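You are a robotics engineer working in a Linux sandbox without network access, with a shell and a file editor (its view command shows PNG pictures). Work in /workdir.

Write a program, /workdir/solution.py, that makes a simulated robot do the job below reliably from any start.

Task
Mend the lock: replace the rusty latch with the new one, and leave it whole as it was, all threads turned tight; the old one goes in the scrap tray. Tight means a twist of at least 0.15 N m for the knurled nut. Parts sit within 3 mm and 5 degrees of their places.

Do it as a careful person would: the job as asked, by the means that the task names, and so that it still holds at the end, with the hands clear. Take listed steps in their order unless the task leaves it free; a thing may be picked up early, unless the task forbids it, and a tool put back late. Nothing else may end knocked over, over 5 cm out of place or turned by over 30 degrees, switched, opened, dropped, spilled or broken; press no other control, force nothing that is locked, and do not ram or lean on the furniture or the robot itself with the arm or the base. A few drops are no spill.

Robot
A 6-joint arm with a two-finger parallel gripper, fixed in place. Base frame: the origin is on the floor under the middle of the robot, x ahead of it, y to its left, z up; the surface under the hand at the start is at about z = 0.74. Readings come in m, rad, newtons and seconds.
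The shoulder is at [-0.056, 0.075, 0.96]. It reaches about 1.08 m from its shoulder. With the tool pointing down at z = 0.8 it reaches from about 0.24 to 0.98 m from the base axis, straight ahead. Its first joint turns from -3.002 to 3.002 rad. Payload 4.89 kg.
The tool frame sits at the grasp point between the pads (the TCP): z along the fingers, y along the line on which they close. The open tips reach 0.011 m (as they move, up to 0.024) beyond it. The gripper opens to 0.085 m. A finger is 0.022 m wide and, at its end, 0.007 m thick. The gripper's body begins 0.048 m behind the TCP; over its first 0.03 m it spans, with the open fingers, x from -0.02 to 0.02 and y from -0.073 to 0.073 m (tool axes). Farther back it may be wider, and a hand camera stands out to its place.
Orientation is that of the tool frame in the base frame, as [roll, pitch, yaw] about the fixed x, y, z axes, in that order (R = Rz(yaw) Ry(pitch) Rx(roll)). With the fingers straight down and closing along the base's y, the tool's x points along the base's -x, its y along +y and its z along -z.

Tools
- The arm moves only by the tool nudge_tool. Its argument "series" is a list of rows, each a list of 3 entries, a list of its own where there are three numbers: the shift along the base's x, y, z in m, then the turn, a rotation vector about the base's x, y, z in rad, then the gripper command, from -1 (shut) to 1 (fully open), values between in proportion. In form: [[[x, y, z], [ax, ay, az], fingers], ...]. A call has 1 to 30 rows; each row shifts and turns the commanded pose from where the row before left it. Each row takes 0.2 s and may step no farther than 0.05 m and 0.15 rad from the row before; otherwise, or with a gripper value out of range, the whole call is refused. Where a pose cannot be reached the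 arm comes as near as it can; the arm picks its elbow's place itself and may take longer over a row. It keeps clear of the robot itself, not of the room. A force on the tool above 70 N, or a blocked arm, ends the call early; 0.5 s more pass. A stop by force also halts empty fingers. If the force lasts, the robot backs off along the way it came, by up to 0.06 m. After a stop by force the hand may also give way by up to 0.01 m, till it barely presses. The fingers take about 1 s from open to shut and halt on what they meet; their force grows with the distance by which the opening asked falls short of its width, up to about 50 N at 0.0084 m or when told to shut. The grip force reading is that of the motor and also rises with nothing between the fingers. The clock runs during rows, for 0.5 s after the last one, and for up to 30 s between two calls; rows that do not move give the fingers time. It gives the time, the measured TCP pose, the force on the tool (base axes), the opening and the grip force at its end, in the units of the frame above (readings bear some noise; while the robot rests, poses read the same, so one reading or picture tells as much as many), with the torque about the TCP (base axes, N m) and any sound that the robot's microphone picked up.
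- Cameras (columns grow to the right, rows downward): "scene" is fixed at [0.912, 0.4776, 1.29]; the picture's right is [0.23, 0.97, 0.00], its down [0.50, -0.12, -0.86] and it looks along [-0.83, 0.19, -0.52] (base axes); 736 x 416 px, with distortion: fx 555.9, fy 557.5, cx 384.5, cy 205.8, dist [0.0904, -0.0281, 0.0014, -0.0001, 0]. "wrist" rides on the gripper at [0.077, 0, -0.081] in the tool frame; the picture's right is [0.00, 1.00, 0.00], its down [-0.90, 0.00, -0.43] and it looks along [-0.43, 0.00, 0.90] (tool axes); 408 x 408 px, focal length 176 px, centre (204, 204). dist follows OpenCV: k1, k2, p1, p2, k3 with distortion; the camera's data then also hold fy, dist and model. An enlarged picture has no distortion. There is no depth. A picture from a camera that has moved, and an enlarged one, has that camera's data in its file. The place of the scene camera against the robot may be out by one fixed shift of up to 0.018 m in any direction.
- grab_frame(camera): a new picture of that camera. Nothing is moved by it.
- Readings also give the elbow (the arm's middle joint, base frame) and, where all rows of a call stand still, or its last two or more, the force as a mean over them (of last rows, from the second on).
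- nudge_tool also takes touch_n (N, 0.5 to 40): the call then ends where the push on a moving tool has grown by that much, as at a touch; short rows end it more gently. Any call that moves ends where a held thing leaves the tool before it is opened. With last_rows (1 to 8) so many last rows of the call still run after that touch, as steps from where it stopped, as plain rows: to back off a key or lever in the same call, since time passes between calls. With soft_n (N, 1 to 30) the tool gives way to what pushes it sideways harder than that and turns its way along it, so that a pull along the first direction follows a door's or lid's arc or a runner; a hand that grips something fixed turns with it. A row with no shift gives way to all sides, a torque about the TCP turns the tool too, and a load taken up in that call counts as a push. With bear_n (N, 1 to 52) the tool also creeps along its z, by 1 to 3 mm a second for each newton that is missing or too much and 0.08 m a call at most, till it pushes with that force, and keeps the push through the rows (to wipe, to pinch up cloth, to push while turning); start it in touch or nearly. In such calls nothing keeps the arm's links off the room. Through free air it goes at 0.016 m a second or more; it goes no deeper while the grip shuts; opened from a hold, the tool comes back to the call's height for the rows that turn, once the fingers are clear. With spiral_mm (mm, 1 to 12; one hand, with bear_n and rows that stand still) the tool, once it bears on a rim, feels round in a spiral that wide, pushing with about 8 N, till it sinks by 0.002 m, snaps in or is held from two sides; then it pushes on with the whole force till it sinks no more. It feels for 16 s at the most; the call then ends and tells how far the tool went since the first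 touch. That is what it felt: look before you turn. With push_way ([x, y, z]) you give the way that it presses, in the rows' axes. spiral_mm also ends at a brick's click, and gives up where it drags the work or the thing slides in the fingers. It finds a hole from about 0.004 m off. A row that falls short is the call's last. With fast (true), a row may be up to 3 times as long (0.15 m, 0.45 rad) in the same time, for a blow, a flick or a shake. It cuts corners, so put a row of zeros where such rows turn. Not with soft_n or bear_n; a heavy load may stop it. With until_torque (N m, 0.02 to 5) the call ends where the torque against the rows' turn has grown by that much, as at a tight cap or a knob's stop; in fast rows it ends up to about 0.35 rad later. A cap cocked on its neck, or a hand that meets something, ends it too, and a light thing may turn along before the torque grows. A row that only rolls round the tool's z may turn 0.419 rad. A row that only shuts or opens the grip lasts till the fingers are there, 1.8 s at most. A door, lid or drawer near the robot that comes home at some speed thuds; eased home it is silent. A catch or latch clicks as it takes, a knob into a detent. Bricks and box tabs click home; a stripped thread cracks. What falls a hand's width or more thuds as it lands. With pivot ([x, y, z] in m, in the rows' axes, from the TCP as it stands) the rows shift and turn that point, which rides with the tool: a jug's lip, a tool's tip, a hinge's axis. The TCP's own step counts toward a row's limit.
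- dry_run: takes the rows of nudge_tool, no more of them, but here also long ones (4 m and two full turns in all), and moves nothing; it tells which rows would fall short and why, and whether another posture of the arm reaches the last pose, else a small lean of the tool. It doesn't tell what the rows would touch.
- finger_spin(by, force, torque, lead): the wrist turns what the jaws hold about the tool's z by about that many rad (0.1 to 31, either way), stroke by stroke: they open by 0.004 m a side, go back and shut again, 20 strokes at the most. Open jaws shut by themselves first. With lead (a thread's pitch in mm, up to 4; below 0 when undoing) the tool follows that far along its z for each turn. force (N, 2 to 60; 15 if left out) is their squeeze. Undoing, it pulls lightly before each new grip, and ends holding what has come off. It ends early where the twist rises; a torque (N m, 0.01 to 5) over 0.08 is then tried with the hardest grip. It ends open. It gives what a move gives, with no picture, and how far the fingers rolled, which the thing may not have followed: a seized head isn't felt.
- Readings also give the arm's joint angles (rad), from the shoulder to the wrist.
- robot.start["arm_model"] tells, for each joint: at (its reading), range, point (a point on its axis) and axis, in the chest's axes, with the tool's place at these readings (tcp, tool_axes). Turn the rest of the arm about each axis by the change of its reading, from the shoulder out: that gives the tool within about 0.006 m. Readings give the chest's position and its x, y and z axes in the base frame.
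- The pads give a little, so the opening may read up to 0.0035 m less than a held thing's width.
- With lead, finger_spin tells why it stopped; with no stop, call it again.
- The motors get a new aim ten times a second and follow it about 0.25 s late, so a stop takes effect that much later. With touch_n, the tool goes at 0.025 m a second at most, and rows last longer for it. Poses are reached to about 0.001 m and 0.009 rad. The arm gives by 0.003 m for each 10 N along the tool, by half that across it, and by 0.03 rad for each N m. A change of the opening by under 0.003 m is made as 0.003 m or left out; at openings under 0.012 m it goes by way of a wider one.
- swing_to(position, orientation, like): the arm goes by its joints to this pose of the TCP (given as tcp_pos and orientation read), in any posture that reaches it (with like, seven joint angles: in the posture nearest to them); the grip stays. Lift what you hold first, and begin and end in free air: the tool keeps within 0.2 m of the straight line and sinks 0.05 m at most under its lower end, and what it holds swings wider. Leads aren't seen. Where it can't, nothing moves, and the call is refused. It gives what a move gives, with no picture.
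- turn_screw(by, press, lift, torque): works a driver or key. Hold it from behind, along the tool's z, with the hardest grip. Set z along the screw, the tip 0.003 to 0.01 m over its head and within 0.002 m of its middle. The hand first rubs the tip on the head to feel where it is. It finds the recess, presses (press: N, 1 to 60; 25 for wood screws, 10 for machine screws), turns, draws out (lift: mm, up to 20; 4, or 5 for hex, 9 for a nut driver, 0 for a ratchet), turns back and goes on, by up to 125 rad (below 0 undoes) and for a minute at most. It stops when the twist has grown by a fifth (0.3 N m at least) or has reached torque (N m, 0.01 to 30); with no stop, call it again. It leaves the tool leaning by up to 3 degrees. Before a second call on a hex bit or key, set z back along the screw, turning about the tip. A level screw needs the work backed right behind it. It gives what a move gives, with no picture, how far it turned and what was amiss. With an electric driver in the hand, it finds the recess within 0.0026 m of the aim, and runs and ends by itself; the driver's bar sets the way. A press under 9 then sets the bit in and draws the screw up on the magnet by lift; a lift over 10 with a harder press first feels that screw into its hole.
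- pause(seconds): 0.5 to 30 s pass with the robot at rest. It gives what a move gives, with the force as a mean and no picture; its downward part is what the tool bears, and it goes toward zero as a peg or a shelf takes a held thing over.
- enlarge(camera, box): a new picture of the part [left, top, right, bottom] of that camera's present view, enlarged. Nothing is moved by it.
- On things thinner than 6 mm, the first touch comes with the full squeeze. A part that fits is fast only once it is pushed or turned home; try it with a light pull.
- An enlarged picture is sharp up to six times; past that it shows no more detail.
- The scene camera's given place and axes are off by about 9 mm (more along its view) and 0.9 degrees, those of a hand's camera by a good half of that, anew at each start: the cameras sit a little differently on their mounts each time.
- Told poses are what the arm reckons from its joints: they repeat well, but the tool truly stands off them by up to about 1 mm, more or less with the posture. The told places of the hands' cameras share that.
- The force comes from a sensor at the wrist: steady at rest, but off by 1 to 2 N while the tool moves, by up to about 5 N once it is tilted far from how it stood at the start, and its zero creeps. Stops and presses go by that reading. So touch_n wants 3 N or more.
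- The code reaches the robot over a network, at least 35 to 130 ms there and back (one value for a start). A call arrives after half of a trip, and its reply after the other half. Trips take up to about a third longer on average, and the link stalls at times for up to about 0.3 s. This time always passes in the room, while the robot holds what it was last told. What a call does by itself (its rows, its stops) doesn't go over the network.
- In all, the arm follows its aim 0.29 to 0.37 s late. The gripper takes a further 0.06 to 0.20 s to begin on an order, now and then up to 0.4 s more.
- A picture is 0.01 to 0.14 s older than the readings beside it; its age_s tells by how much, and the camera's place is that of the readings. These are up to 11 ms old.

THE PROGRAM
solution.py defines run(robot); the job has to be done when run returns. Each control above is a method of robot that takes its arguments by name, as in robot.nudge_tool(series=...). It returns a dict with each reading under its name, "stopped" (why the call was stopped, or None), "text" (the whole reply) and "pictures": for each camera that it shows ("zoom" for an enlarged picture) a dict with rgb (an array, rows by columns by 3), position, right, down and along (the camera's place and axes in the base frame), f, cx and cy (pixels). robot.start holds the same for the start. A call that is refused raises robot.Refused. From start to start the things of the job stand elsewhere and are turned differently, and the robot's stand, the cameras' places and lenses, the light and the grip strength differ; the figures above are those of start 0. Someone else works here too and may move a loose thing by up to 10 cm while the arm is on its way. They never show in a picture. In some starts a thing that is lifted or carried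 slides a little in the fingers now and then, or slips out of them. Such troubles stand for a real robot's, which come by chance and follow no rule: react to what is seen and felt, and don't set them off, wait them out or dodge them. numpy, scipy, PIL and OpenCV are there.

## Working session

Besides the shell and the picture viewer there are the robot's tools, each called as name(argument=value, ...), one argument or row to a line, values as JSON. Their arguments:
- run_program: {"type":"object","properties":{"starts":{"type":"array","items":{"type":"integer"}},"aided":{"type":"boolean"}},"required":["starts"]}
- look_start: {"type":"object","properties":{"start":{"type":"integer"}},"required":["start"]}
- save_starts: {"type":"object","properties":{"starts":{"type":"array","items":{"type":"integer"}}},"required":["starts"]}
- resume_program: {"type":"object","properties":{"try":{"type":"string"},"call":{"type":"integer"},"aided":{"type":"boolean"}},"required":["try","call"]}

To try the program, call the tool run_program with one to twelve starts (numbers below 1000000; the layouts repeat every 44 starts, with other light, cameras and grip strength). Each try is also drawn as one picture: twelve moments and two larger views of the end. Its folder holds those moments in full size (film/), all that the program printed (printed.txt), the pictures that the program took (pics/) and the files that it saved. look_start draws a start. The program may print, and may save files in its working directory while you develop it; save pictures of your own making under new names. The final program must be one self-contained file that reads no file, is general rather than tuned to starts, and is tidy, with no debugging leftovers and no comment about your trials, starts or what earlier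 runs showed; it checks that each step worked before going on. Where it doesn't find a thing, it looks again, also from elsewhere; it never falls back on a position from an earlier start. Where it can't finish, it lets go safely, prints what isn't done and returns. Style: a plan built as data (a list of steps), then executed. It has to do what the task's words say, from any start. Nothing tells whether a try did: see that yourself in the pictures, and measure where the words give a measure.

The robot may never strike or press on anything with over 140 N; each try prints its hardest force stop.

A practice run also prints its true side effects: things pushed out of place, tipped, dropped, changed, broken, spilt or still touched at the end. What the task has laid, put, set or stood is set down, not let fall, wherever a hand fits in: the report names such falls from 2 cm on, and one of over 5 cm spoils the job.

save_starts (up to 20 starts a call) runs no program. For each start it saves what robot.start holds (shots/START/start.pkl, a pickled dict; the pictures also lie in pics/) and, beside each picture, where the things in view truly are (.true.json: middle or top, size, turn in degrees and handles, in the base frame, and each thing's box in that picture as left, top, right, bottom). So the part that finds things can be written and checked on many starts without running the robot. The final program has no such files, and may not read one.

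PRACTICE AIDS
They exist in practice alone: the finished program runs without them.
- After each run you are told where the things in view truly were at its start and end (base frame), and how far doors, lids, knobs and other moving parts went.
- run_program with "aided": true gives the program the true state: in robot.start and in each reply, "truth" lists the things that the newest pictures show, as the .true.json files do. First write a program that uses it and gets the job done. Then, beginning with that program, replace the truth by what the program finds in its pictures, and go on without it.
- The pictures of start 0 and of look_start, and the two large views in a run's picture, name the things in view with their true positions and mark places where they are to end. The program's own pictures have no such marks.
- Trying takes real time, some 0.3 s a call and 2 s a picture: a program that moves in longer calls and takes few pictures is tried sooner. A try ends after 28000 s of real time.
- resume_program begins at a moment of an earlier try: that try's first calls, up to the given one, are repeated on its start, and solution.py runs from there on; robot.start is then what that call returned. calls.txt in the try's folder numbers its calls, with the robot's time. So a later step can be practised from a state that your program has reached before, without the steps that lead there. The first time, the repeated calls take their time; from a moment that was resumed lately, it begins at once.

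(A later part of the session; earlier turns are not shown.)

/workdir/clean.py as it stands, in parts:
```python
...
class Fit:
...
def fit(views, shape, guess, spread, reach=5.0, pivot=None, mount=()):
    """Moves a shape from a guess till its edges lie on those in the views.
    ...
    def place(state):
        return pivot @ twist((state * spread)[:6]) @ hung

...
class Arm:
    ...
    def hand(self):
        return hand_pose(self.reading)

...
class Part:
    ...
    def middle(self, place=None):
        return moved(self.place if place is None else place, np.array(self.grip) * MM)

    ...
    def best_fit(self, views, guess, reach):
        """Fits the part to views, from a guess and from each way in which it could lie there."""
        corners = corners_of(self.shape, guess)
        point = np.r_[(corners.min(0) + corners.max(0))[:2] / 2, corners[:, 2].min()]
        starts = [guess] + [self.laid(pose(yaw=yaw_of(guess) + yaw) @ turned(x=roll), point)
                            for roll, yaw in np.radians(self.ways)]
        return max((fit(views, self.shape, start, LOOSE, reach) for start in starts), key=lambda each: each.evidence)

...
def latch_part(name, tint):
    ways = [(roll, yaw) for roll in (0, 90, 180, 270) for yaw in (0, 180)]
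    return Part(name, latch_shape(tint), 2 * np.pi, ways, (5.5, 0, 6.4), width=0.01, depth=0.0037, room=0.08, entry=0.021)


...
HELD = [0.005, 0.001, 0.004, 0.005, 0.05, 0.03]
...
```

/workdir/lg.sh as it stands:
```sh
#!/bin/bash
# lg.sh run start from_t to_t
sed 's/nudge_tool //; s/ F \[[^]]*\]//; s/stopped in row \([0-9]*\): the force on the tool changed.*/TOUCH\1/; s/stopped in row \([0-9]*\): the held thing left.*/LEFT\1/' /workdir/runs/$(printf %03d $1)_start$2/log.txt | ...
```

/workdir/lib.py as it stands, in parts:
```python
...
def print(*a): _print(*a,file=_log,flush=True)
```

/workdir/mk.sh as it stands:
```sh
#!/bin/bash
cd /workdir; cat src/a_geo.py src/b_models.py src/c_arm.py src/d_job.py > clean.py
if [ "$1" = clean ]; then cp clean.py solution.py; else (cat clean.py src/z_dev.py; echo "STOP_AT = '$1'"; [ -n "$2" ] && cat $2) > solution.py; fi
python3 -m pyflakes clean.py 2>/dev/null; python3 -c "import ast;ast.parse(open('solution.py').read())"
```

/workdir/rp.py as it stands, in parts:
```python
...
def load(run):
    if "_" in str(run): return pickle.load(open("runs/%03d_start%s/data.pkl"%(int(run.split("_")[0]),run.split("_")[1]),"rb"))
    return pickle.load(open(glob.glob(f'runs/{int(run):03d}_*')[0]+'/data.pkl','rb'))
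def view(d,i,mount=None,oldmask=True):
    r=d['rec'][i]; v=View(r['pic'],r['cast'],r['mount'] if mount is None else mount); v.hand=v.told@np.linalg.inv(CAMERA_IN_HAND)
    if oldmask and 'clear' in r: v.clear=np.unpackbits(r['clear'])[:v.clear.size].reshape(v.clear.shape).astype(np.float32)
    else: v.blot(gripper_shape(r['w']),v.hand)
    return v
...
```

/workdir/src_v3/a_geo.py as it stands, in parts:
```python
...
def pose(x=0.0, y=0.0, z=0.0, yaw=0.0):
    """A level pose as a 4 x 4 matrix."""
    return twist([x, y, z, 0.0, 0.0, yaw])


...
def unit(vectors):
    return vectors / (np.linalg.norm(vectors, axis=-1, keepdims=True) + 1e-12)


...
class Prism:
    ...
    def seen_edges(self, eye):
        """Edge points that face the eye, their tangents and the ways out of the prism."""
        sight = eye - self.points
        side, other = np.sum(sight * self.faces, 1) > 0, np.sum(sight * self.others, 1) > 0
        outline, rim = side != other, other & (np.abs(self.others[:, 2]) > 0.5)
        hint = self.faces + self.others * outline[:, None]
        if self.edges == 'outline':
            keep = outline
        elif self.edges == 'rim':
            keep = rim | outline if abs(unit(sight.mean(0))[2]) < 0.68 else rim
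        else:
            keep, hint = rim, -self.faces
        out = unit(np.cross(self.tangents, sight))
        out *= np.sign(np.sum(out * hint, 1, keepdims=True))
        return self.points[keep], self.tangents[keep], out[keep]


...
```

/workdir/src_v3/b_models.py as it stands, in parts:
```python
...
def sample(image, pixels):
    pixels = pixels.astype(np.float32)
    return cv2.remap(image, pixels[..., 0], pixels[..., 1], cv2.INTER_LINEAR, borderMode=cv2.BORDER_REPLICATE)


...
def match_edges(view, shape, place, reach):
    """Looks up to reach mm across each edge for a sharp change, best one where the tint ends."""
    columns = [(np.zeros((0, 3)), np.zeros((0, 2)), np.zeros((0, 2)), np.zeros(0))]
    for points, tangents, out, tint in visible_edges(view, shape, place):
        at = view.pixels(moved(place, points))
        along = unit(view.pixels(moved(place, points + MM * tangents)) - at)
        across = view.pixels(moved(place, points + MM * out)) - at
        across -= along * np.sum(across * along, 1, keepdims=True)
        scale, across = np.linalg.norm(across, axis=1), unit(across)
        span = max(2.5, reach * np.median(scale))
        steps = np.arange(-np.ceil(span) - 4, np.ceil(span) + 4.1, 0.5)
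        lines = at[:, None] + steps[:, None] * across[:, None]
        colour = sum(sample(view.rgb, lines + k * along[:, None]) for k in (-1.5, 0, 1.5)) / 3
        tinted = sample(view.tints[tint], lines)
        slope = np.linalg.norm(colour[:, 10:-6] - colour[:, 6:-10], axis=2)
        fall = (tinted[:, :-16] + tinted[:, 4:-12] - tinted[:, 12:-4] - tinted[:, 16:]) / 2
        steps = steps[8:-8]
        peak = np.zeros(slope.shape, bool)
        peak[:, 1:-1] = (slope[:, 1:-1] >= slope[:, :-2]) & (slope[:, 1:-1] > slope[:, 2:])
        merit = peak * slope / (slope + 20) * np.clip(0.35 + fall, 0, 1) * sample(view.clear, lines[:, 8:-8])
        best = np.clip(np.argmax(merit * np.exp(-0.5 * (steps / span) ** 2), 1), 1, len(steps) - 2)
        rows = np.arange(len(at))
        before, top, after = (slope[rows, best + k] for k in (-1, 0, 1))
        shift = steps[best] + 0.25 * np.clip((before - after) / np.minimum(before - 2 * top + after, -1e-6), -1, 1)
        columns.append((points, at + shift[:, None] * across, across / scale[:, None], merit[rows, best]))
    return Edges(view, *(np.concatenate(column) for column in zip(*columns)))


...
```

View /workdir/runs/027_start56/film.png

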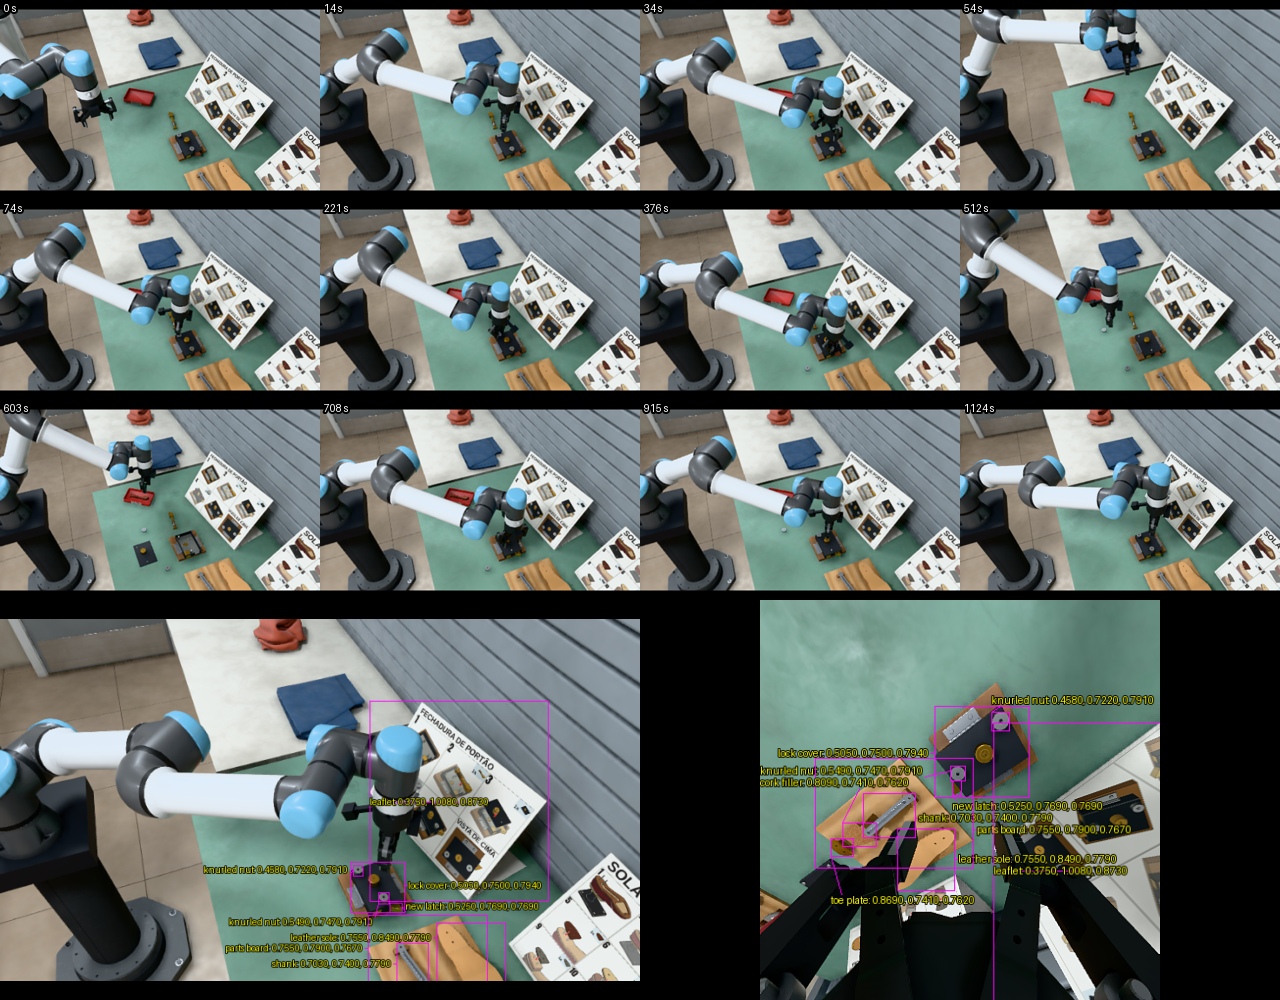

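```bash
cd /workdir && W=130 ./lg.sh 27 46 820 1330 | head -150
```

```text
825.3 fit#40 locate cover [80, 81] 0.82 (404.1 801.4 782.1 | 0.3 0.3 0.3) 
825.3 STEP screw the first nut tight call 278 cpu 22
830.4 fit#41 locate nut [82, 83] 0.86 (472.2 626.0 753.5 | -179.4 1.1 87.8) 
838.7 285 [472. 625.5 792.3] w 0.0361 
838.7 align 1 [-0.0, -0.0, -5.1] [-0.0, -0.0, -5.1]
842.0 287 [472.1 625.4 765.6] w 0.0361 
843.6 TROUBLE the fingers did not close on the nut
852.9 fit#42 locate nut [85, 86] 0.00 (473.0 625.7 740.6 | 0.0 0.1 87.8) 
858.7 search 87 0.95@0.492,0.568 0.40@0.382,0.762 0.27@0.460,0.776
858.7 search 87 0.95@0.488,0.570 0.40@0.388,0.742 0.28@0.424,0.742
858.7 search 87 0.94@0.482,0.572 0.50@0.394,0.724 0.38@0.424,0.724
858.7 fit#43 spot nut [88] 0.82 (493.3 567.5 753.5 | 179.8 0.6 -0.0) 
860.7 fit#44 confirm nut [88, 89] 0.82 (493.7 567.5 752.2 | 179.4 0.5 -0.0) 
866.0 fit#45 locate nut [90, 91] 0.89 (493.4 567.6 752.7 | 178.8 0.4 -0.1) 
874.5 310 [492.8 567.4 791.2] w 0.0364 
874.5 align 1 [0.7, -0.1, -4.4] [0.7, -0.1, -4.4]
877.8 312 [492.9 567.5 764.6] w 0.0364 
880.7 314 [492.7 567.4 774.2] w 0.0207 
888.1 fit#46 inspect nut [93] 0.82 (471.7 626.1 825.2 | 179.0 0.4 -85.6) hand (-0.7 0.1 -10.5 | 179.3 0.6 -48.8) 
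894.9 319 [473.3 625.2 764.5] w 0.0207 TOUCH25
908.5 fit#47 locate nut [94, 95] 0.87 (473.4 625.4 753.2 | 179.2 -0.6 -85.7) 
912.1 fit#48 locate nut [96, 97] 0.87 (473.3 625.5 753.7 | 179.0 -1.2 -85.8) 
923.7 334 [479.7 620.2 794.8] w 0.0361 
924.9 align 2 [0.4, -0.3, -7.1] [-0.1, 0.4, 1.6]
928.2 338 [480. 619.5 768.3] w 0.0361 
931.1 340 [480. 619.5 777.4] w 0.0207 
939.4 fit#49 inspect nut [100] 0.87 (471.5 634.9 827.5 | -157.2 -18.9 -90.4) hand (0.4 0.1 -17.6 | -157.4 -18.7 127.8) 
952.2 346 [472.6 634.2 764. ] w 0.0207 TOUCH29
967.5 fit#50 locate nut [101, 102] 0.51 (482.2 630.4 747.9 | 88.5 0.3 62.3) 
976.6 search 103 0.71@0.491,0.626 0.41@0.381,0.762 0.30@0.423,0.762
976.6 search 103 0.62@0.487,0.622 0.43@0.389,0.742 0.36@0.423,0.742
976.6 search 103 0.53@0.485,0.616 0.51@0.397,0.724 0.44@0.425,0.722
976.6 fit#51 spot nut [104] 0.94 (484.0 629.9 751.4 | 89.9 -1.2 53.4) 
978.6 fit#52 confirm nut [104, 105] 0.91 (484.0 630.1 752.5 | 89.6 -1.6 51.0) 
987.1 fit#53 locate nut [106, 107] 0.58 (484.0 631.0 749.7 | 89.5 0.5 50.1) 
995.8 search 108 0.77@0.490,0.624 0.43@0.382,0.760 0.34@0.424,0.756
995.8 search 108 0.68@0.488,0.622 0.48@0.388,0.742 0.43@0.426,0.740
995.8 search 108 0.59@0.398,0.724 0.54@0.484,0.616 0.52@0.426,0.722
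995.8 fit#54 spot nut [109] 0.73 (483.9 629.9 752.0 | 89.5 -0.1 52.8) 
997.9 fit#55 confirm nut [109, 110] 0.67 (484.0 630.2 750.9 | 89.6 -0.3 52.3) 
1006.3 fit#56 locate nut [111, 112] 0.62 (483.8 631.1 748.7 | 90.2 0.7 50.9) 
1009.9 fit#57 locate nut [113, 114] 0.56 (484.1 631.2 749.5 | 89.1 -0.0 48.6) 
1018.6 search 115 0.74@0.490,0.625 0.40@0.382,0.761 0.32@0.424,0.761
1018.6 search 115 0.65@0.488,0.621 0.41@0.390,0.743 0.38@0.426,0.741
1018.6 search 115 0.53@0.486,0.617 0.53@0.398,0.725 0.46@0.428,0.725
1018.6 fit#58 spot nut [116] 0.62 (484.0 630.2 751.9 | 89.8 -0.1 53.0) 
1020.6 fit#59 confirm nut [116, 117] 0.82 (484.1 630.5 751.0 | 89.6 0.1 51.7) 
1029.1 fit#60 locate nut [118, 119] 0.50 (483.7 631.1 749.3 | 88.3 -0.3 49.9) 
1037.8 search 120 0.77@0.490,0.626 0.38@0.380,0.760 0.29@0.422,0.762
1037.8 search 120 0.66@0.488,0.622 0.42@0.388,0.742 0.37@0.424,0.742
1037.8 search 120 0.56@0.484,0.616 0.52@0.398,0.724 0.47@0.426,0.724
1037.8 fit#61 spot nut [121] 0.72 (483.7 630.1 752.6 | 89.1 -0.1 52.7) 
1039.7 fit#62 confirm nut [121, 122] 0.81 (483.8 630.4 751.4 | 89.4 -0.3 51.9) 
1049.1 fit#63 locate nut [123, 124] 0.51 (483.4 631.2 748.1 | 88.6 0.5 50.1) 
1057.8 search 125 0.79@0.490,0.624 0.40@0.382,0.760 0.31@0.420,0.760
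1057.8 search 125 0.68@0.488,0.622 0.41@0.388,0.742 0.39@0.424,0.740
1057.8 search 125 0.55@0.484,0.616 0.53@0.398,0.724 0.49@0.426,0.724
1057.8 fit#64 spot nut [126] 0.76 (483.8 629.7 753.5 | 89.2 -0.2 53.1) 
1059.8 fit#65 confirm nut [126, 127] 0.70 (484.1 630.3 750.3 | 89.7 0.3 52.1) 
1059.8 TROUBLE the place of the nut cannot be measured
1069.2 fit#66 locate nut [128, 129] 0.58 (483.7 631.2 748.7 | 88.4 0.7 49.8) 
1077.9 search 130 0.78@0.490,0.624 0.41@0.382,0.760 0.32@0.424,0.762
1077.9 search 130 0.67@0.488,0.622 0.44@0.388,0.742 0.39@0.424,0.742
1077.9 search 130 0.56@0.398,0.724 0.56@0.484,0.616 0.48@0.428,0.724
1077.9 fit#67 spot nut [131] 0.77 (484.0 630.1 751.8 | 89.4 -0.3 53.0) 
1079.9 fit#68 confirm nut [131, 132] 0.81 (484.2 630.5 750.3 | 89.8 0.1 51.8) 
1088.4 fit#69 locate nut [133, 134] 0.52 (483.7 631.1 749.1 | 89.3 0.1 49.6) 
1097.2 search 135 0.80@0.490,0.625 0.45@0.380,0.761 0.35@0.424,0.763
1097.2 search 135 0.69@0.488,0.623 0.50@0.388,0.743 0.42@0.424,0.743
1097.2 search 135 0.61@0.398,0.725 0.57@0.484,0.617 0.55@0.428,0.725
1097.2 fit#70 spot nut [136] 0.94 (483.9 630.3 751.3 | 89.8 -0.6 53.3) 
1099.2 fit#71 confirm nut [136, 137] 0.74 (484.2 630.6 749.6 | 89.7 0.0 52.2) 
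1107.6 fit#72 locate nut [138, 139] 0.53 (483.5 631.2 748.5 | 88.6 0.1 50.0) 
1116.4 search 140 0.80@0.490,0.627 0.41@0.380,0.761 0.32@0.420,0.761
1116.4 search 140 0.68@0.488,0.623 0.46@0.390,0.743 0.41@0.424,0.741
1116.4 search 140 0.58@0.398,0.725 0.57@0.484,0.617 0.51@0.426,0.723
1116.4 fit#73 spot nut [141] 0.74 (483.8 630.0 752.3 | 89.3 -0.0 52.8) 
1118.3 fit#74 confirm nut [141, 142] 0.72 (484.1 630.3 750.6 | 89.5 -0.1 52.0) 
1118.3 TROUBLE the place of the nut cannot be measured
1127.7 fit#75 locate nut [143, 144] 0.53 (483.1 631.4 747.4 | 89.5 -0.3 50.5) 
1136.4 search 145 0.77@0.490,0.624 0.41@0.380,0.762 0.35@0.422,0.762
1136.4 search 145 0.67@0.488,0.622 0.47@0.390,0.740 0.41@0.424,0.742
1136.4 search 145 0.60@0.398,0.724 0.54@0.484,0.616 0.52@0.428,0.724
1136.4 fit#76 spot nut [146] 0.93 (484.0 630.2 751.2 | 89.8 -0.6 53.3) 
1138.3 fit#77 confirm nut [146, 147] 0.80 (484.2 630.7 749.5 | 90.5 -0.2 52.0) 
1146.8 fit#78 locate nut [148, 149] 0.55 (483.5 631.3 748.8 | 90.2 0.2 49.9) 
1155.6 search 150 0.76@0.490,0.625 0.44@0.380,0.761 0.33@0.422,0.763
1155.6 search 150 0.67@0.488,0.623 0.46@0.388,0.743 0.41@0.424,0.741
1155.6 search 150 0.56@0.398,0.725 0.56@0.484,0.617 0.50@0.428,0.725
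1155.6 fit#79 spot nut [151] 0.75 (483.7 630.3 752.3 | 89.6 -0.1 52.7) 
1157.5 fit#80 confirm nut [151, 152] 0.76 (484.1 630.6 749.6 | 90.0 0.1 52.6) 
1165.9 fit#81 locate nut [153, 154] 0.50 (483.8 631.2 749.0 | 88.8 0.2 50.0) 
1174.6 search 155 0.77@0.490,0.625 0.42@0.380,0.761 0.32@0.424,0.757
1174.6 search 155 0.69@0.488,0.623 0.45@0.388,0.743 0.43@0.426,0.741
1174.6 search 155 0.58@0.398,0.725 0.56@0.484,0.617 0.53@0.426,0.723
1174.6 fit#82 spot nut [156] 0.63 (483.9 629.9 752.9 | 89.8 -0.1 52.7) 
1176.4 fit#83 confirm nut [156, 157] 0.88 (484.2 630.5 750.1 | 89.6 -0.1 51.7) 
1176.4 TROUBLE the place of the nut cannot be measured
1185.8 fit#84 locate nut [158, 159] 0.58 (484.0 631.0 749.7 | 88.7 0.0 49.9) 
1194.5 search 160 0.76@0.490,0.626 0.43@0.382,0.760 0.35@0.424,0.756
1194.5 search 160 0.66@0.488,0.622 0.47@0.388,0.742 0.44@0.424,0.740
1194.5 search 160 0.59@0.398,0.724 0.55@0.484,0.616 0.55@0.426,0.722
1194.5 fit#85 spot nut [161] 0.72 (484.0 630.0 752.2 | 89.2 -0.2 52.8) 
1196.4 fit#86 confirm nut [161, 162] 0.88 (484.2 630.5 750.4 | 89.7 -0.0 51.9) 
1204.8 fit#87 locate nut [163, 164] 0.56 (483.8 631.3 748.7 | 88.3 -0.1 50.1) 
1213.5 search 165 0.78@0.490,0.626 0.39@0.380,0.760 0.31@0.420,0.760
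1213.5 search 165 0.67@0.488,0.622 0.40@0.388,0.742 0.39@0.424,0.740
1213.5 search 165 0.56@0.484,0.616 0.50@0.398,0.724 0.49@0.426,0.724
1213.5 fit#88 spot nut [166] 0.74 (483.8 629.8 752.5 | 89.5 -0.2 52.9) 
1215.3 fit#89 confirm nut [166, 167] 0.78 (483.9 630.0 751.5 | 89.6 -0.3 52.1) 
1223.9 fit#90 locate nut [168, 169] 0.56 (484.2 631.0 750.0 | 88.7 -0.2 50.1) 
1232.6 search 170 0.77@0.492,0.626 0.43@0.380,0.762 0.39@0.424,0.756
1232.6 search 170 0.68@0.488,0.622 0.48@0.426,0.742 0.46@0.390,0.742
1232.6 search 170 0.58@0.398,0.724 0.57@0.428,0.724 0.54@0.484,0.616
1232.6 fit#91 spot nut [171] 0.73 (483.9 630.1 752.6 | 89.4 -0.3 52.9) 
1234.4 fit#92 confirm nut [171, 172] 0.70 (484.3 630.6 749.4 | 89.7 0.3 52.1) 
1234.4 TROUBLE the place of the nut cannot be measured
1243.8 fit#93 locate nut [173, 174] 0.51 (483.5 631.1 748.8 | 89.2 0.2 50.6) 
1252.5 search 175 0.76@0.490,0.625 0.39@0.382,0.761 0.35@0.422,0.761
1252.5 search 175 0.64@0.488,0.621 0.45@0.424,0.743 0.43@0.388,0.743
1252.5 search 175 0.54@0.398,0.725 0.54@0.484,0.617 0.53@0.428,0.725
1252.5 fit#94 spot nut [176] 0.73 (483.8 630.2 752.0 | 89.6 -0.2 52.8) 
1254.4 fit#95 confirm nut [176, 177] 0.74 (484.0 630.6 750.5 | 90.0 -0.1 52.0) 
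1262.8 fit#96 locate nut [178, 179] 0.51 (483.0 631.4 746.5 | 89.1 0.7 51.1) 
1271.5 search 180 0.77@0.490,0.625 0.40@0.382,0.761 0.29@0.422,0.763
1271.5 search 180 0.67@0.488,0.623 0.43@0.388,0.743 0.36@0.424,0.743
1271.5 search 180 0.55@0.484,0.617 0.53@0.398,0.725 0.47@0.428,0.725
1271.5 fit#97 spot nut [181] 0.63 (483.7 630.1 752.4 | 89.8 -0.1 52.8) 
1273.5 fit#98 confirm nut [181, 182] 0.76 (484.0 630.4 750.7 | 89.4 -0.1 52.0) 
1282.1 fit#99 locate nut [183, 184] 0.61 (483.9 631.0 749.6 | 89.2 0.5 50.2) 
1290.1 557 [489.5 625.9 793.9] w 0.0361 
1291.4 align 2 [0.7, -0.5, 2.1] [-0.5, -0.3, 2.7]
1294.5 561 [490.4 625.5 768. ] w 0.0361 
1297.4 563 [490.5 625.6 777.3] w 0.0221 
1301.3 fit#100 inspect nut [187] 0.76 (446.3 635.7 821.6 | 89.0 -0.0 53.4) hand (9.3 0.0 -19.0 | 88.9 0.3 -89.9) 
1313.8 568 [454.2 630.1 763.1] w 0.0221 TOUCH27
1329.1 fit#101 locate nut [188, 189] 1.00 (461.5 627.7 740.2 | -2.9 -0.1 53.2) 
```

```bash
cd /workdir && cat rp.py; ls runs/027_start46 runs/027_start46/film | head -40
```

```text
import pickle,sys,glob
from clean import *
np.set_printoptions(precision=2,suppress=True,linewidth=170)
SH={'lock':lock_shape,'cover':cover_shape,'nut':nut_shape,'scrap tray':tray_shape,'rusty latch':lambda:latch_shape('rust'),'new latch':lambda:latch_shape('brass')}
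def load(run):
    if "_" in str(run): return pickle.load(open("runs/%03d_start%s/data.pkl"%(int(run.split("_")[0]),run.split("_")[1]),"rb"))
    return pickle.load(open(glob.glob(f'runs/{int(run):03d}_*')[0]+'/data.pkl','rb'))
def view(d,i,mount=None,oldmask=True):
    r=d['rec'][i]; v=View(r['pic'],r['cast'],r['mount'] if mount is None else mount); v.hand=v.told@np.linalg.inv(CAMERA_IN_HAND)
    if oldmask and 'clear' in r: v.clear=np.unpackbits(r['clear'])[:v.clear.size].reshape(v.clear.shape).astype(np.float32)
    else: v.blot(gripper_shape(r['w']),v.hand)
    return v
def draw(v,shape=None,P=None,scale=1.2,txt=''):
    im=cv2.resize((255*(v.rgb[:,:,::-1]/255)**.85).astype(np.uint8),None,fx=scale,fy=scale,interpolation=cv2.INTER_CUBIC)
    cs,_=cv2.findContours((cv2.resize(v.clear,None,fx=scale,fy=scale)>.5).astype(np.uint8),cv2.RETR_LIST,cv2.CHAIN_APPROX_SIMPLE); cv2.drawContours(im,cs,-1,(255,128,0),1)
    if shape:
        m=match_edges(v,shape,P,.8); g=m.gaps(P,v.camera)
        for p,w,e in zip(v.pixels(moved(P,m.points)),m.merit,g):
            cv2.circle(im,tuple((((p+.5)*scale-.5)*16).astype(int)),16,(0,255,0) if w>.17 and abs(e)<.6 else (0,0,255),-1,cv2.LINE_AA,4)
    cv2.putText(im,txt,(5,18),0,.55,(255,0,255),2)
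    return im
def grid(ims,fn='/tmp/a.png',cols=3):
    cols=min(cols,len(ims))
    while len(ims)%cols: ims.append(ims[0]*0)
    cv2.imwrite(fn,np.vstack([np.hstack(ims[i:i+cols]) for i in range(0,len(ims),cols)]))
if __name__=='__main__':
    ims=[]
    for a in sys.argv[1:]:
        run,items=a.split(':'); d=load(run)
        for it in items.split(','):
            if it[0]=='f':
                f=d['fits'][int(it[1:].rstrip('l'))]
                for i in f['ids'][-1 if it[-1]=='l' else -2:]: ims.append(draw(view(d,i),SH[f['name']](),f['out'][0],txt=f"{run} {it} {f['who']} {f['out'][1]:.2f}"))
            elif '.' in it:
                i,t=it.split('.'); v=view(d,int(i)); v.rgb=np.repeat(v.tints[t][:,:,None],3,2)*255; ims.append(draw(v,txt=it))
            else: ims.append(draw(view(d,int(it)),txt=f'{run} {it}'))
    grid(ims)
runs/027_start46:
calls.txt
data.pkl
film
film.png
log.txt
pics
printed.txt
solution.py

runs/027_start46/film:
00_0s.png
01_20s.png
02_45s.png
03_76s.png
04_274s.png
05_345s.png
06_559s.png
07_693s.png
08_861s.png
09_1116s.png
10_1428s.png
11_1776s.png
```

```bash
cd /workdir && python3 rp.py 27_46:f50,f53,f52 && W=130 ./lg.sh 27 46 240 360
```

```text
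274.2 54 finger_spin [357.6 772.7 819.5] w 0.0207 it has come off its thread and is still held ['fingers rolled: -12.566']
276.5 56 [357.7 772.8 829.5] w 0.0207 
280.1 58 [488.2 681.4 836.8] w 0.0 LEFT7
280.1 TROUBLE it left the fingers
282.7 59 pause [488.2 681.4 836.8] w 0.0 
297.4 fit#13 locate nut [21, 22] 0.16 (485.8 681.0 736.7 | -0.1 -0.0 141.4) 
302.9 search 23 0.99@0.472,0.675 0.76@0.566,0.799 0.46@0.594,0.803
302.9 search 23 0.97@0.470,0.671 0.71@0.556,0.783 0.47@0.388,0.743
302.9 search 23 0.69@0.468,0.665 0.62@0.546,0.763 0.55@0.396,0.729
302.9 fit#14 spot nut [24] 0.94 (473.1 677.9 749.8 | 179.8 -0.2 -0.0) 
305.0 fit#15 confirm nut [24, 25] 0.85 (472.7 677.0 754.2 | 178.0 0.5 -0.0) 
310.1 fit#16 locate nut [26, 27] 0.84 (472.9 677.2 752.8 | 178.6 0.6 -0.0) 
318.6 82 [472.5 676.8 790.9] w 0.0364 
318.6 align 1 [0.4, -0.2, -0.4] [0.4, -0.2, -0.4]
321.7 84 [472.3 676.9 765.1] w 0.0364 
324.6 86 [472.2 677.3 774. ] w 0.0221 
332.1 fit#17 inspect nut [29] 0.85 (472.8 625.3 824.8 | 179.1 0.6 87.8) hand (-0.5 0.1 -11.0 | 179.1 0.6 -55.1) 
338.9 91 [472.2 625.6 765.3] w 0.0221 TOUCH25
352.4 fit#18 locate nut [30, 31] 0.85 (472.5 626.2 752.3 | 179.8 1.3 87.8) 
352.4 STEP unscrew the second nut and lay it aside call 99 cpu 13
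357.0 fit#19 locate nut [32, 33] 0.98 (448.6 798.5 784.6 | -0.9 0.5 0.3) 
```

View /tmp/a.png

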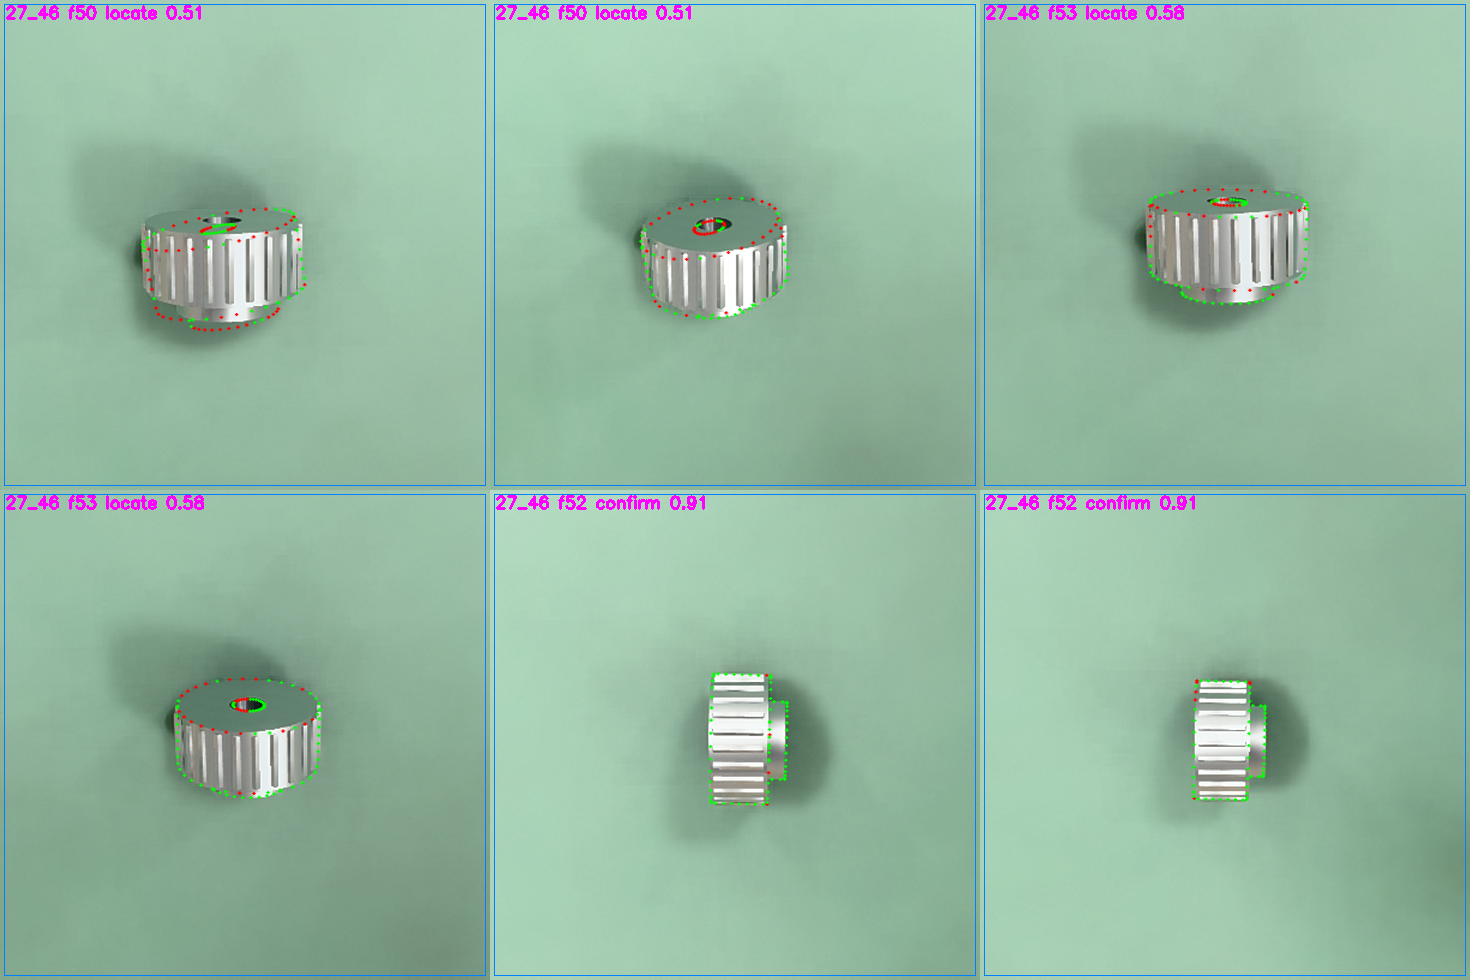

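```bash
cd /workdir && cat runs/027_*/log.txt | grep finger_spin | sed 's/.*F \[[^]]*\]//' | sed 's/fingers rolled: [-0-9.]*//' | sort | uniq -c | sort -rn | head; cat runs/027_*/log.txt | grep -i "sound\|heard" | cut -c1-200 | head -20
cat > reg.py <<'EOF'
"""reg.py name run_start... : refit recorded fits with the present code and compare"""
import sys
from rp import *
from multiprocessing import Pool
PARTS={'nut':nut_part,'cover':cover_part,'rusty latch':lambda:latch_part('rusty latch','rust'),'new latch':lambda:latch_part('new latch','brass')}
def P(T): return f"({T[0,3]*1e3:.1f} {T[1,3]*1e3:.1f} {T[2,3]*1e3:.1f} | " + ' '.join(f'{a:.0f}' for a in Rotation.from_matrix(T[:3, :3]).as_euler('xyz', degrees=True)) + ')'
def one(run):
    d=load(run); out=[]
    for n,f in enumerate(d['fits']):
        if f['name']!=sys.argv[1] or f['who']=='calibrate': continue
        part=PARTS[f['name']](); vs=[view(d,i) for i in f['ids']]
        if f['who']=='inspect':
            r=fit(vs,part.shape,f['guess'],HELD,pivot=vs[0].hand@pose(*part.middle(np.linalg.inv(vs[0].hand)@f['guess'])))
        else: r=part.best_fit(vs,f['guess'],5 if f['who']=='locate' else 8)
        o=f['out']; dd=np.linalg.norm(r.place[:3,3]-o[0][:3,3])*1e3
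        if abs(r.share-o[1])>.02 or dd>.3: out.append(f"{run} f{n} {f['who']:8s}{o[1]:.2f} {P(o[0])} -> {r.share:.2f} {P(r.place)}")
    return out
if __name__=='__main__':
    with Pool(2,maxtasksperchild=1) as p:
        for o in p.imap(one,sys.argv[2:]):
            if o: print('\n'.join(o))
EOF
python3 - <<'EOF'
import re
p='/workdir/src/a_geo.py'; s=open(p).read()
old=s[s.index("        sight = eye - self.points\n"):s.index("        out = unit(np.cross(self.tangents, sight))")]
new='''        sight = eye - self.points
        side, other = np.sum(sight * self.faces, 1) > 0, np.sum(sight * self.others, 1) > 0
        level, end_on = np.abs(self.others[:, 2]) > 0.5, abs(unit(sight.mean(0))[2]) > 0.68
        keep, hint = side != other, self.faces + self.others
        if self.edges == 'hole':
            keep, hint = level & other & end_on, -self.faces
        elif self.edges == 'rim' and end_on:
            keep, hint = level & other, np.where(keep[:, None], hint, self.faces)
        elif self.edges == 'rim':
            keep, hint = np.where(level, side, keep), np.where((side & other)[:, None], self.others, hint)
'''
s=s.replace(old,new)
open(p,'w').write(s)
EOF
./mk.sh; time python3 reg.py nut 27_46 26_3 | cut -c1-140
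```

```text
     64   ['']
     16  the twist at the wrist rose to the torque asked for ['']
     16  it has come off its thread and is still held ['']
27_46 f13 locate  0.16 (485.8 681.0 736.7 | -0 -0 141) -> 0.18 (484.2 683.7 748.6 | 88 1 -39)
27_46 f42 locate  0.00 (473.0 625.7 740.6 | 0 0 88) -> 0.00 (480.2 630.5 752.7 | 90 0 -62)
27_46 f49 inspect 0.87 (471.5 634.9 827.5 | -157 -19 -90) -> 0.50 (469.7 636.3 829.0 | -157 -19 -91)
27_46 f50 locate  0.51 (482.2 630.4 747.9 | 88 0 62) -> 0.91 (484.1 630.8 751.0 | -93 -43 -126)
27_46 f51 spot    0.94 (484.0 629.9 751.4 | 90 -1 53) -> 0.89 (484.0 629.9 751.9 | 90 -1 53)
27_46 f52 confirm 0.91 (484.0 630.1 752.5 | 90 -2 51) -> 0.89 (484.0 629.9 752.5 | 89 -0 52)
27_46 f53 locate  0.58 (484.0 631.0 749.7 | 89 0 50) -> 0.92 (484.2 630.8 750.7 | 91 -1 52)
27_46 f54 spot    0.73 (483.9 629.9 752.0 | 90 -0 53) -> 0.85 (483.9 629.9 751.7 | 90 -0 53)
27_46 f55 confirm 0.67 (484.0 630.2 750.9 | 90 -0 52) -> 0.78 (484.0 630.4 750.9 | 90 -0 52)
27_46 f56 locate  0.62 (483.8 631.1 748.7 | 90 1 51) -> 0.93 (483.9 630.8 749.6 | 91 0 52)
27_46 f57 locate  0.56 (484.1 631.2 749.5 | 89 -0 49) -> 0.90 (484.5 630.6 751.1 | 91 -0 52)
27_46 f58 spot    0.62 (484.0 630.2 751.9 | 90 -0 53) -> 0.89 (484.0 630.2 751.3 | 90 -0 54)
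27_46 f60 locate  0.50 (483.7 631.1 749.3 | 88 -0 50) -> 0.89 (484.4 630.3 751.9 | 90 0 52)
27_46 f61 spot    0.72 (483.7 630.1 752.6 | 89 -0 53) -> 0.82 (483.6 630.1 752.6 | 90 -0 53)
27_46 f63 locate  0.51 (483.4 631.2 748.1 | 89 0 50) -> 0.91 (484.0 630.6 750.5 | 91 0 52)
27_46 f64 spot    0.76 (483.8 629.7 753.5 | 89 -0 53) -> 0.86 (483.8 629.7 753.3 | 89 -0 54)
27_46 f65 confirm 0.70 (484.1 630.3 750.3 | 90 0 52) -> 0.84 (484.0 630.5 750.3 | 91 0 52)
27_46 f66 locate  0.58 (483.7 631.2 748.7 | 88 1 50) -> 0.91 (484.0 630.7 750.5 | 91 -0 52)
27_46 f67 spot    0.77 (484.0 630.1 751.8 | 89 -0 53) -> 0.92 (484.0 630.2 751.5 | 90 -0 53)
27_46 f69 locate  0.52 (483.7 631.1 749.1 | 89 0 50) -> 0.90 (484.1 630.6 750.6 | 91 0 52)
27_46 f70 spot    0.94 (483.9 630.3 751.3 | 90 -1 53) -> 0.89 (483.9 630.3 751.5 | 90 -0 53)
27_46 f71 confirm 0.74 (484.2 630.6 749.6 | 90 0 52) -> 0.86 (484.0 630.8 749.7 | 91 0 52)
27_46 f72 locate  0.53 (483.5 631.2 748.5 | 89 0 50) -> 0.93 (484.2 630.7 750.8 | 91 -0 52)
27_46 f73 spot    0.74 (483.8 630.0 752.3 | 89 -0 53) -> 0.87 (483.7 630.0 752.1 | 89 -0 53)
27_46 f74 confirm 0.72 (484.1 630.3 750.6 | 90 -0 52) -> 0.82 (484.0 630.3 750.8 | 91 -0 52)
27_46 f75 locate  0.53 (483.1 631.4 747.4 | 90 -0 50) -> 0.83 (483.6 631.0 749.5 | 92 -0 52)
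27_46 f76 spot    0.93 (484.0 630.2 751.2 | 90 -1 53) -> 0.86 (484.0 630.1 751.8 | 90 -0 53)
27_46 f77 confirm 0.80 (484.2 630.7 749.5 | 90 -0 52) -> 0.82 (484.1 630.6 749.6 | 90 -0 52)
27_46 f78 locate  0.55 (483.5 631.3 748.8 | 90 0 50) -> 0.91 (484.0 630.9 750.4 | 91 -0 52)
27_46 f79 spot    0.75 (483.7 630.3 752.3 | 90 -0 53) -> 0.87 (483.7 630.3 752.1 | 90 -0 53)
27_46 f80 confirm 0.76 (484.1 630.6 749.6 | 90 0 53) -> 0.83 (484.0 630.7 749.8 | 91 0 53)
27_46 f81 locate  0.50 (483.8 631.2 749.0 | 89 0 50) -> 0.91 (484.5 630.5 751.3 | 91 0 52)
27_46 f82 spot    0.63 (483.9 629.9 752.9 | 90 -0 53) -> 0.89 (483.8 629.9 752.8 | 90 -0 53)
27_46 f83 confirm 0.88 (484.2 630.5 750.1 | 90 -0 52) -> 0.84 (484.0 630.6 750.1 | 91 -0 52)
27_46 f84 locate  0.58 (484.0 631.0 749.7 | 89 0 50) -> 0.90 (484.4 630.5 751.6 | 91 -0 52)
27_46 f85 spot    0.72 (484.0 630.0 752.2 | 89 -0 53) -> 0.86 (483.9 630.0 752.2 | 90 -0 53)
27_46 f86 confirm 0.88 (484.2 630.5 750.4 | 90 -0 52) -> 0.80 (484.0 630.6 750.4 | 91 -0 52)
27_46 f87 locate  0.56 (483.8 631.3 748.7 | 88 -0 50) -> 0.92 (484.3 630.7 750.8 | 91 0 52)
27_46 f88 spot    0.74 (483.8 629.8 752.5 | 90 -0 53) -> 0.87 (483.7 629.8 752.7 | 90 -0 53)
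27_46 f89 confirm 0.78 (483.9 630.0 751.5 | 90 -0 52) -> 0.80 (483.8 630.2 751.6 | 91 -0 52)
27_46 f90 locate  0.56 (484.2 631.0 750.0 | 89 -0 50) -> 0.91 (484.3 630.6 751.1 | 91 -0 52)
27_46 f91 spot    0.73 (483.9 630.1 752.6 | 89 -0 53) -> 0.85 (483.9 630.1 752.2 | 90 -0 53)
27_46 f92 confirm 0.70 (484.3 630.6 749.4 | 90 0 52) -> 0.81 (484.1 630.7 749.5 | 91 0 52)
27_46 f93 locate  0.51 (483.5 631.1 748.8 | 89 0 51) -> 0.90 (484.4 630.5 751.2 | 90 0 52)
27_46 f94 spot    0.73 (483.8 630.2 752.0 | 90 -0 53) -> 0.90 (483.8 630.2 751.8 | 90 -0 53)
27_46 f95 confirm 0.74 (484.0 630.6 750.5 | 90 -0 52) -> 0.84 (484.0 630.6 750.4 | 91 0 52)
27_46 f96 locate  0.51 (483.0 631.4 746.5 | 89 1 51) -> 0.90 (483.8 631.3 748.8 | 91 -0 52)
27_46 f97 spot    0.63 (483.7 630.1 752.4 | 90 -0 53) -> 0.88 (483.7 630.1 752.4 | 90 -0 53)
27_46 f98 confirm 0.76 (484.0 630.4 750.7 | 89 -0 52) -> 0.83 (483.9 630.5 750.7 | 91 -0 52)
27_46 f99 locate  0.61 (483.9 631.0 749.6 | 89 0 50) -> 0.91 (484.2 630.7 750.7 | 91 0 52)
27_46 f100 inspect 0.76 (446.3 635.7 821.6 | 89 -0 53) -> 0.80 (447.1 635.1 822.7 | 90 -0 54)
26_3 f34 locate  0.03 (309.9 457.7 742.1 | 0 0 140) -> 0.03 (312.5 465.8 752.3 | 90 -0 -10)
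26_3 f41 inspect 0.86 (364.3 444.9 827.5 | 156 18 83) -> 0.61 (364.3 445.0 827.3 | 156 18 82)
26_3 f42 locate  0.66 (370.1 433.6 749.1 | 90 -0 54) -> 0.94 (370.9 433.5 750.7 | 90 0 50)
26_3 f43 locate  0.66 (370.2 433.7 749.2 | 91 -0 52) -> 0.92 (370.8 433.6 750.2 | 91 -0 50)
26_3 f44 inspect 0.84 (367.5 445.1 822.4 | 90 -0 49) -> 0.72 (367.1 445.6 821.8 | 90 -0 48)
26_3 f45 locate  0.43 (373.2 431.6 745.8 | 86 -1 140) -> 0.47 (373.4 431.7 746.0 | 86 -0 141)
26_3 f53 locate  0.03 (555.4 526.6 742.1 | 0 -1 149) -> 0.04 (559.6 532.6 755.8 | 90 0 -31)
real	0m30.213s
user	0m40.870s
sys	0m0.319s
```

```bash
cd /workdir && python3 rp.py 27_46:f49,f100 26_3:f41,f44,f45
```

```text
(no output)
```

View /tmp/a.png

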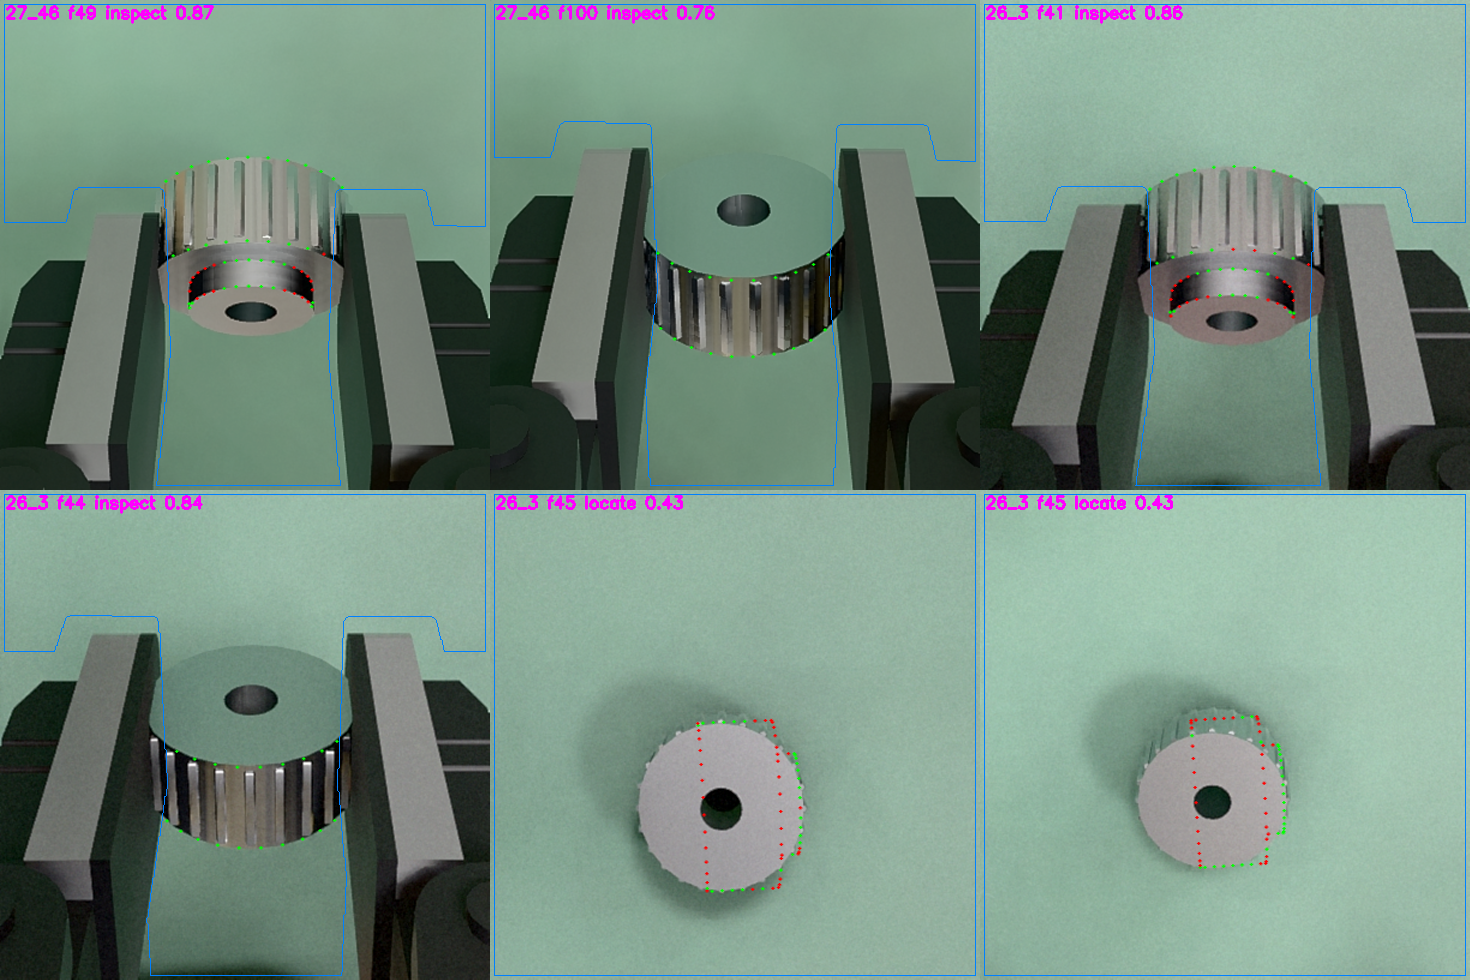

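```bash
cd /workdir && python3 - <<'EOF'
p='/workdir/src/b_models.py'; s=open(p).read()
s=s.replace('''        merit = peak * slope / (slope + 20) * np.clip(0.35 + fall, 0, 1) * sample(view.clear, lines[:, 8:-8])
''','''        least = 0.3 if tint == 'steel' else 0       # bare steel mirrors other tints
        merit = peak * slope / (slope + 20) * np.clip(0.35 + fall, least, 1) * sample(view.clear, lines[:, 8:-8])
''')
open(p,'w').write(s)
EOF
./mk.sh; time python3 reg.py nut 27_46 26_3 27_45 27_50 27_51 26_10 26_29 26_5 | grep -v "27_46 f[5-9][0-9] " | cut -c1-140
```

```text
27_46 f13 locate  0.16 (485.8 681.0 736.7 | -0 -0 141) -> 0.25 (479.1 679.6 746.1 | 91 0 112)
27_46 f17 inspect 0.85 (472.8 625.3 824.8 | 179 1 88) -> 0.90 (472.8 625.3 824.8 | 179 1 88)
27_46 f42 locate  0.00 (473.0 625.7 740.6 | 0 0 88) -> 0.00 (480.2 630.5 752.7 | 90 0 -62)
27_46 f49 inspect 0.87 (471.5 634.9 827.5 | -157 -19 -90) -> 0.51 (469.8 636.3 829.0 | -157 -19 -91)
27_46 f100 inspect 0.76 (446.3 635.7 821.6 | 89 -0 53) -> 0.80 (447.1 635.1 822.7 | 90 -0 54)
26_3 f34 locate  0.03 (309.9 457.7 742.1 | 0 0 140) -> 0.03 (312.5 465.8 752.3 | 90 -0 -10)
26_3 f38 inspect 0.93 (366.3 421.8 825.7 | 179 1 87) -> 0.95 (366.3 421.8 825.7 | 179 1 87)
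26_3 f41 inspect 0.86 (364.3 444.9 827.5 | 156 18 83) -> 0.93 (364.1 445.1 827.1 | 156 18 82)
26_3 f42 locate  0.66 (370.1 433.6 749.1 | 90 -0 54) -> 0.94 (370.9 433.5 750.7 | 90 0 50)
26_3 f43 locate  0.66 (370.2 433.7 749.2 | 91 -0 52) -> 0.92 (370.8 433.6 750.2 | 91 -0 50)
26_3 f44 inspect 0.84 (367.5 445.1 822.4 | 90 -0 49) -> 0.72 (367.1 445.6 821.8 | 90 -0 48)
26_3 f45 locate  0.43 (373.2 431.6 745.8 | 86 -1 140) -> 0.32 (388.7 432.4 745.2 | 88 0 -130)
26_3 f53 locate  0.03 (555.4 526.6 742.1 | 0 -1 149) -> 0.04 (559.6 532.6 755.9 | 90 0 -31)
27_50 f13 locate  0.02 (451.4 621.9 741.2 | -0 0 150) -> 0.02 (455.2 628.3 750.8 | 90 0 -30)
27_50 f17 locate  0.02 (406.8 632.0 737.5 | -0 0 0) -> 0.01 (410.7 639.4 747.7 | 90 -0 -30)
27_50 f19 confirm 0.60 (506.5 739.1 751.1 | -2 3 -0) -> 0.31 (515.5 749.0 737.5 | -0 0 0)
27_51 f53 locate  0.04 (259.0 437.5 740.1 | 0 -0 149) -> 0.17 (255.8 447.9 751.8 | 90 -0 1)
26_10 f35 locate  0.00 (367.7 544.1 740.4 | 3 0 141) -> 0.00 (374.0 550.9 753.1 | 90 0 -40)
26_5 f34 locate  0.00 (343.0 576.3 741.8 | 1 0 140) -> 0.00 (348.4 583.4 752.3 | 90 -0 -40)
real	0m39.167s
user	1m11.570s
sys	0m0.478s
```

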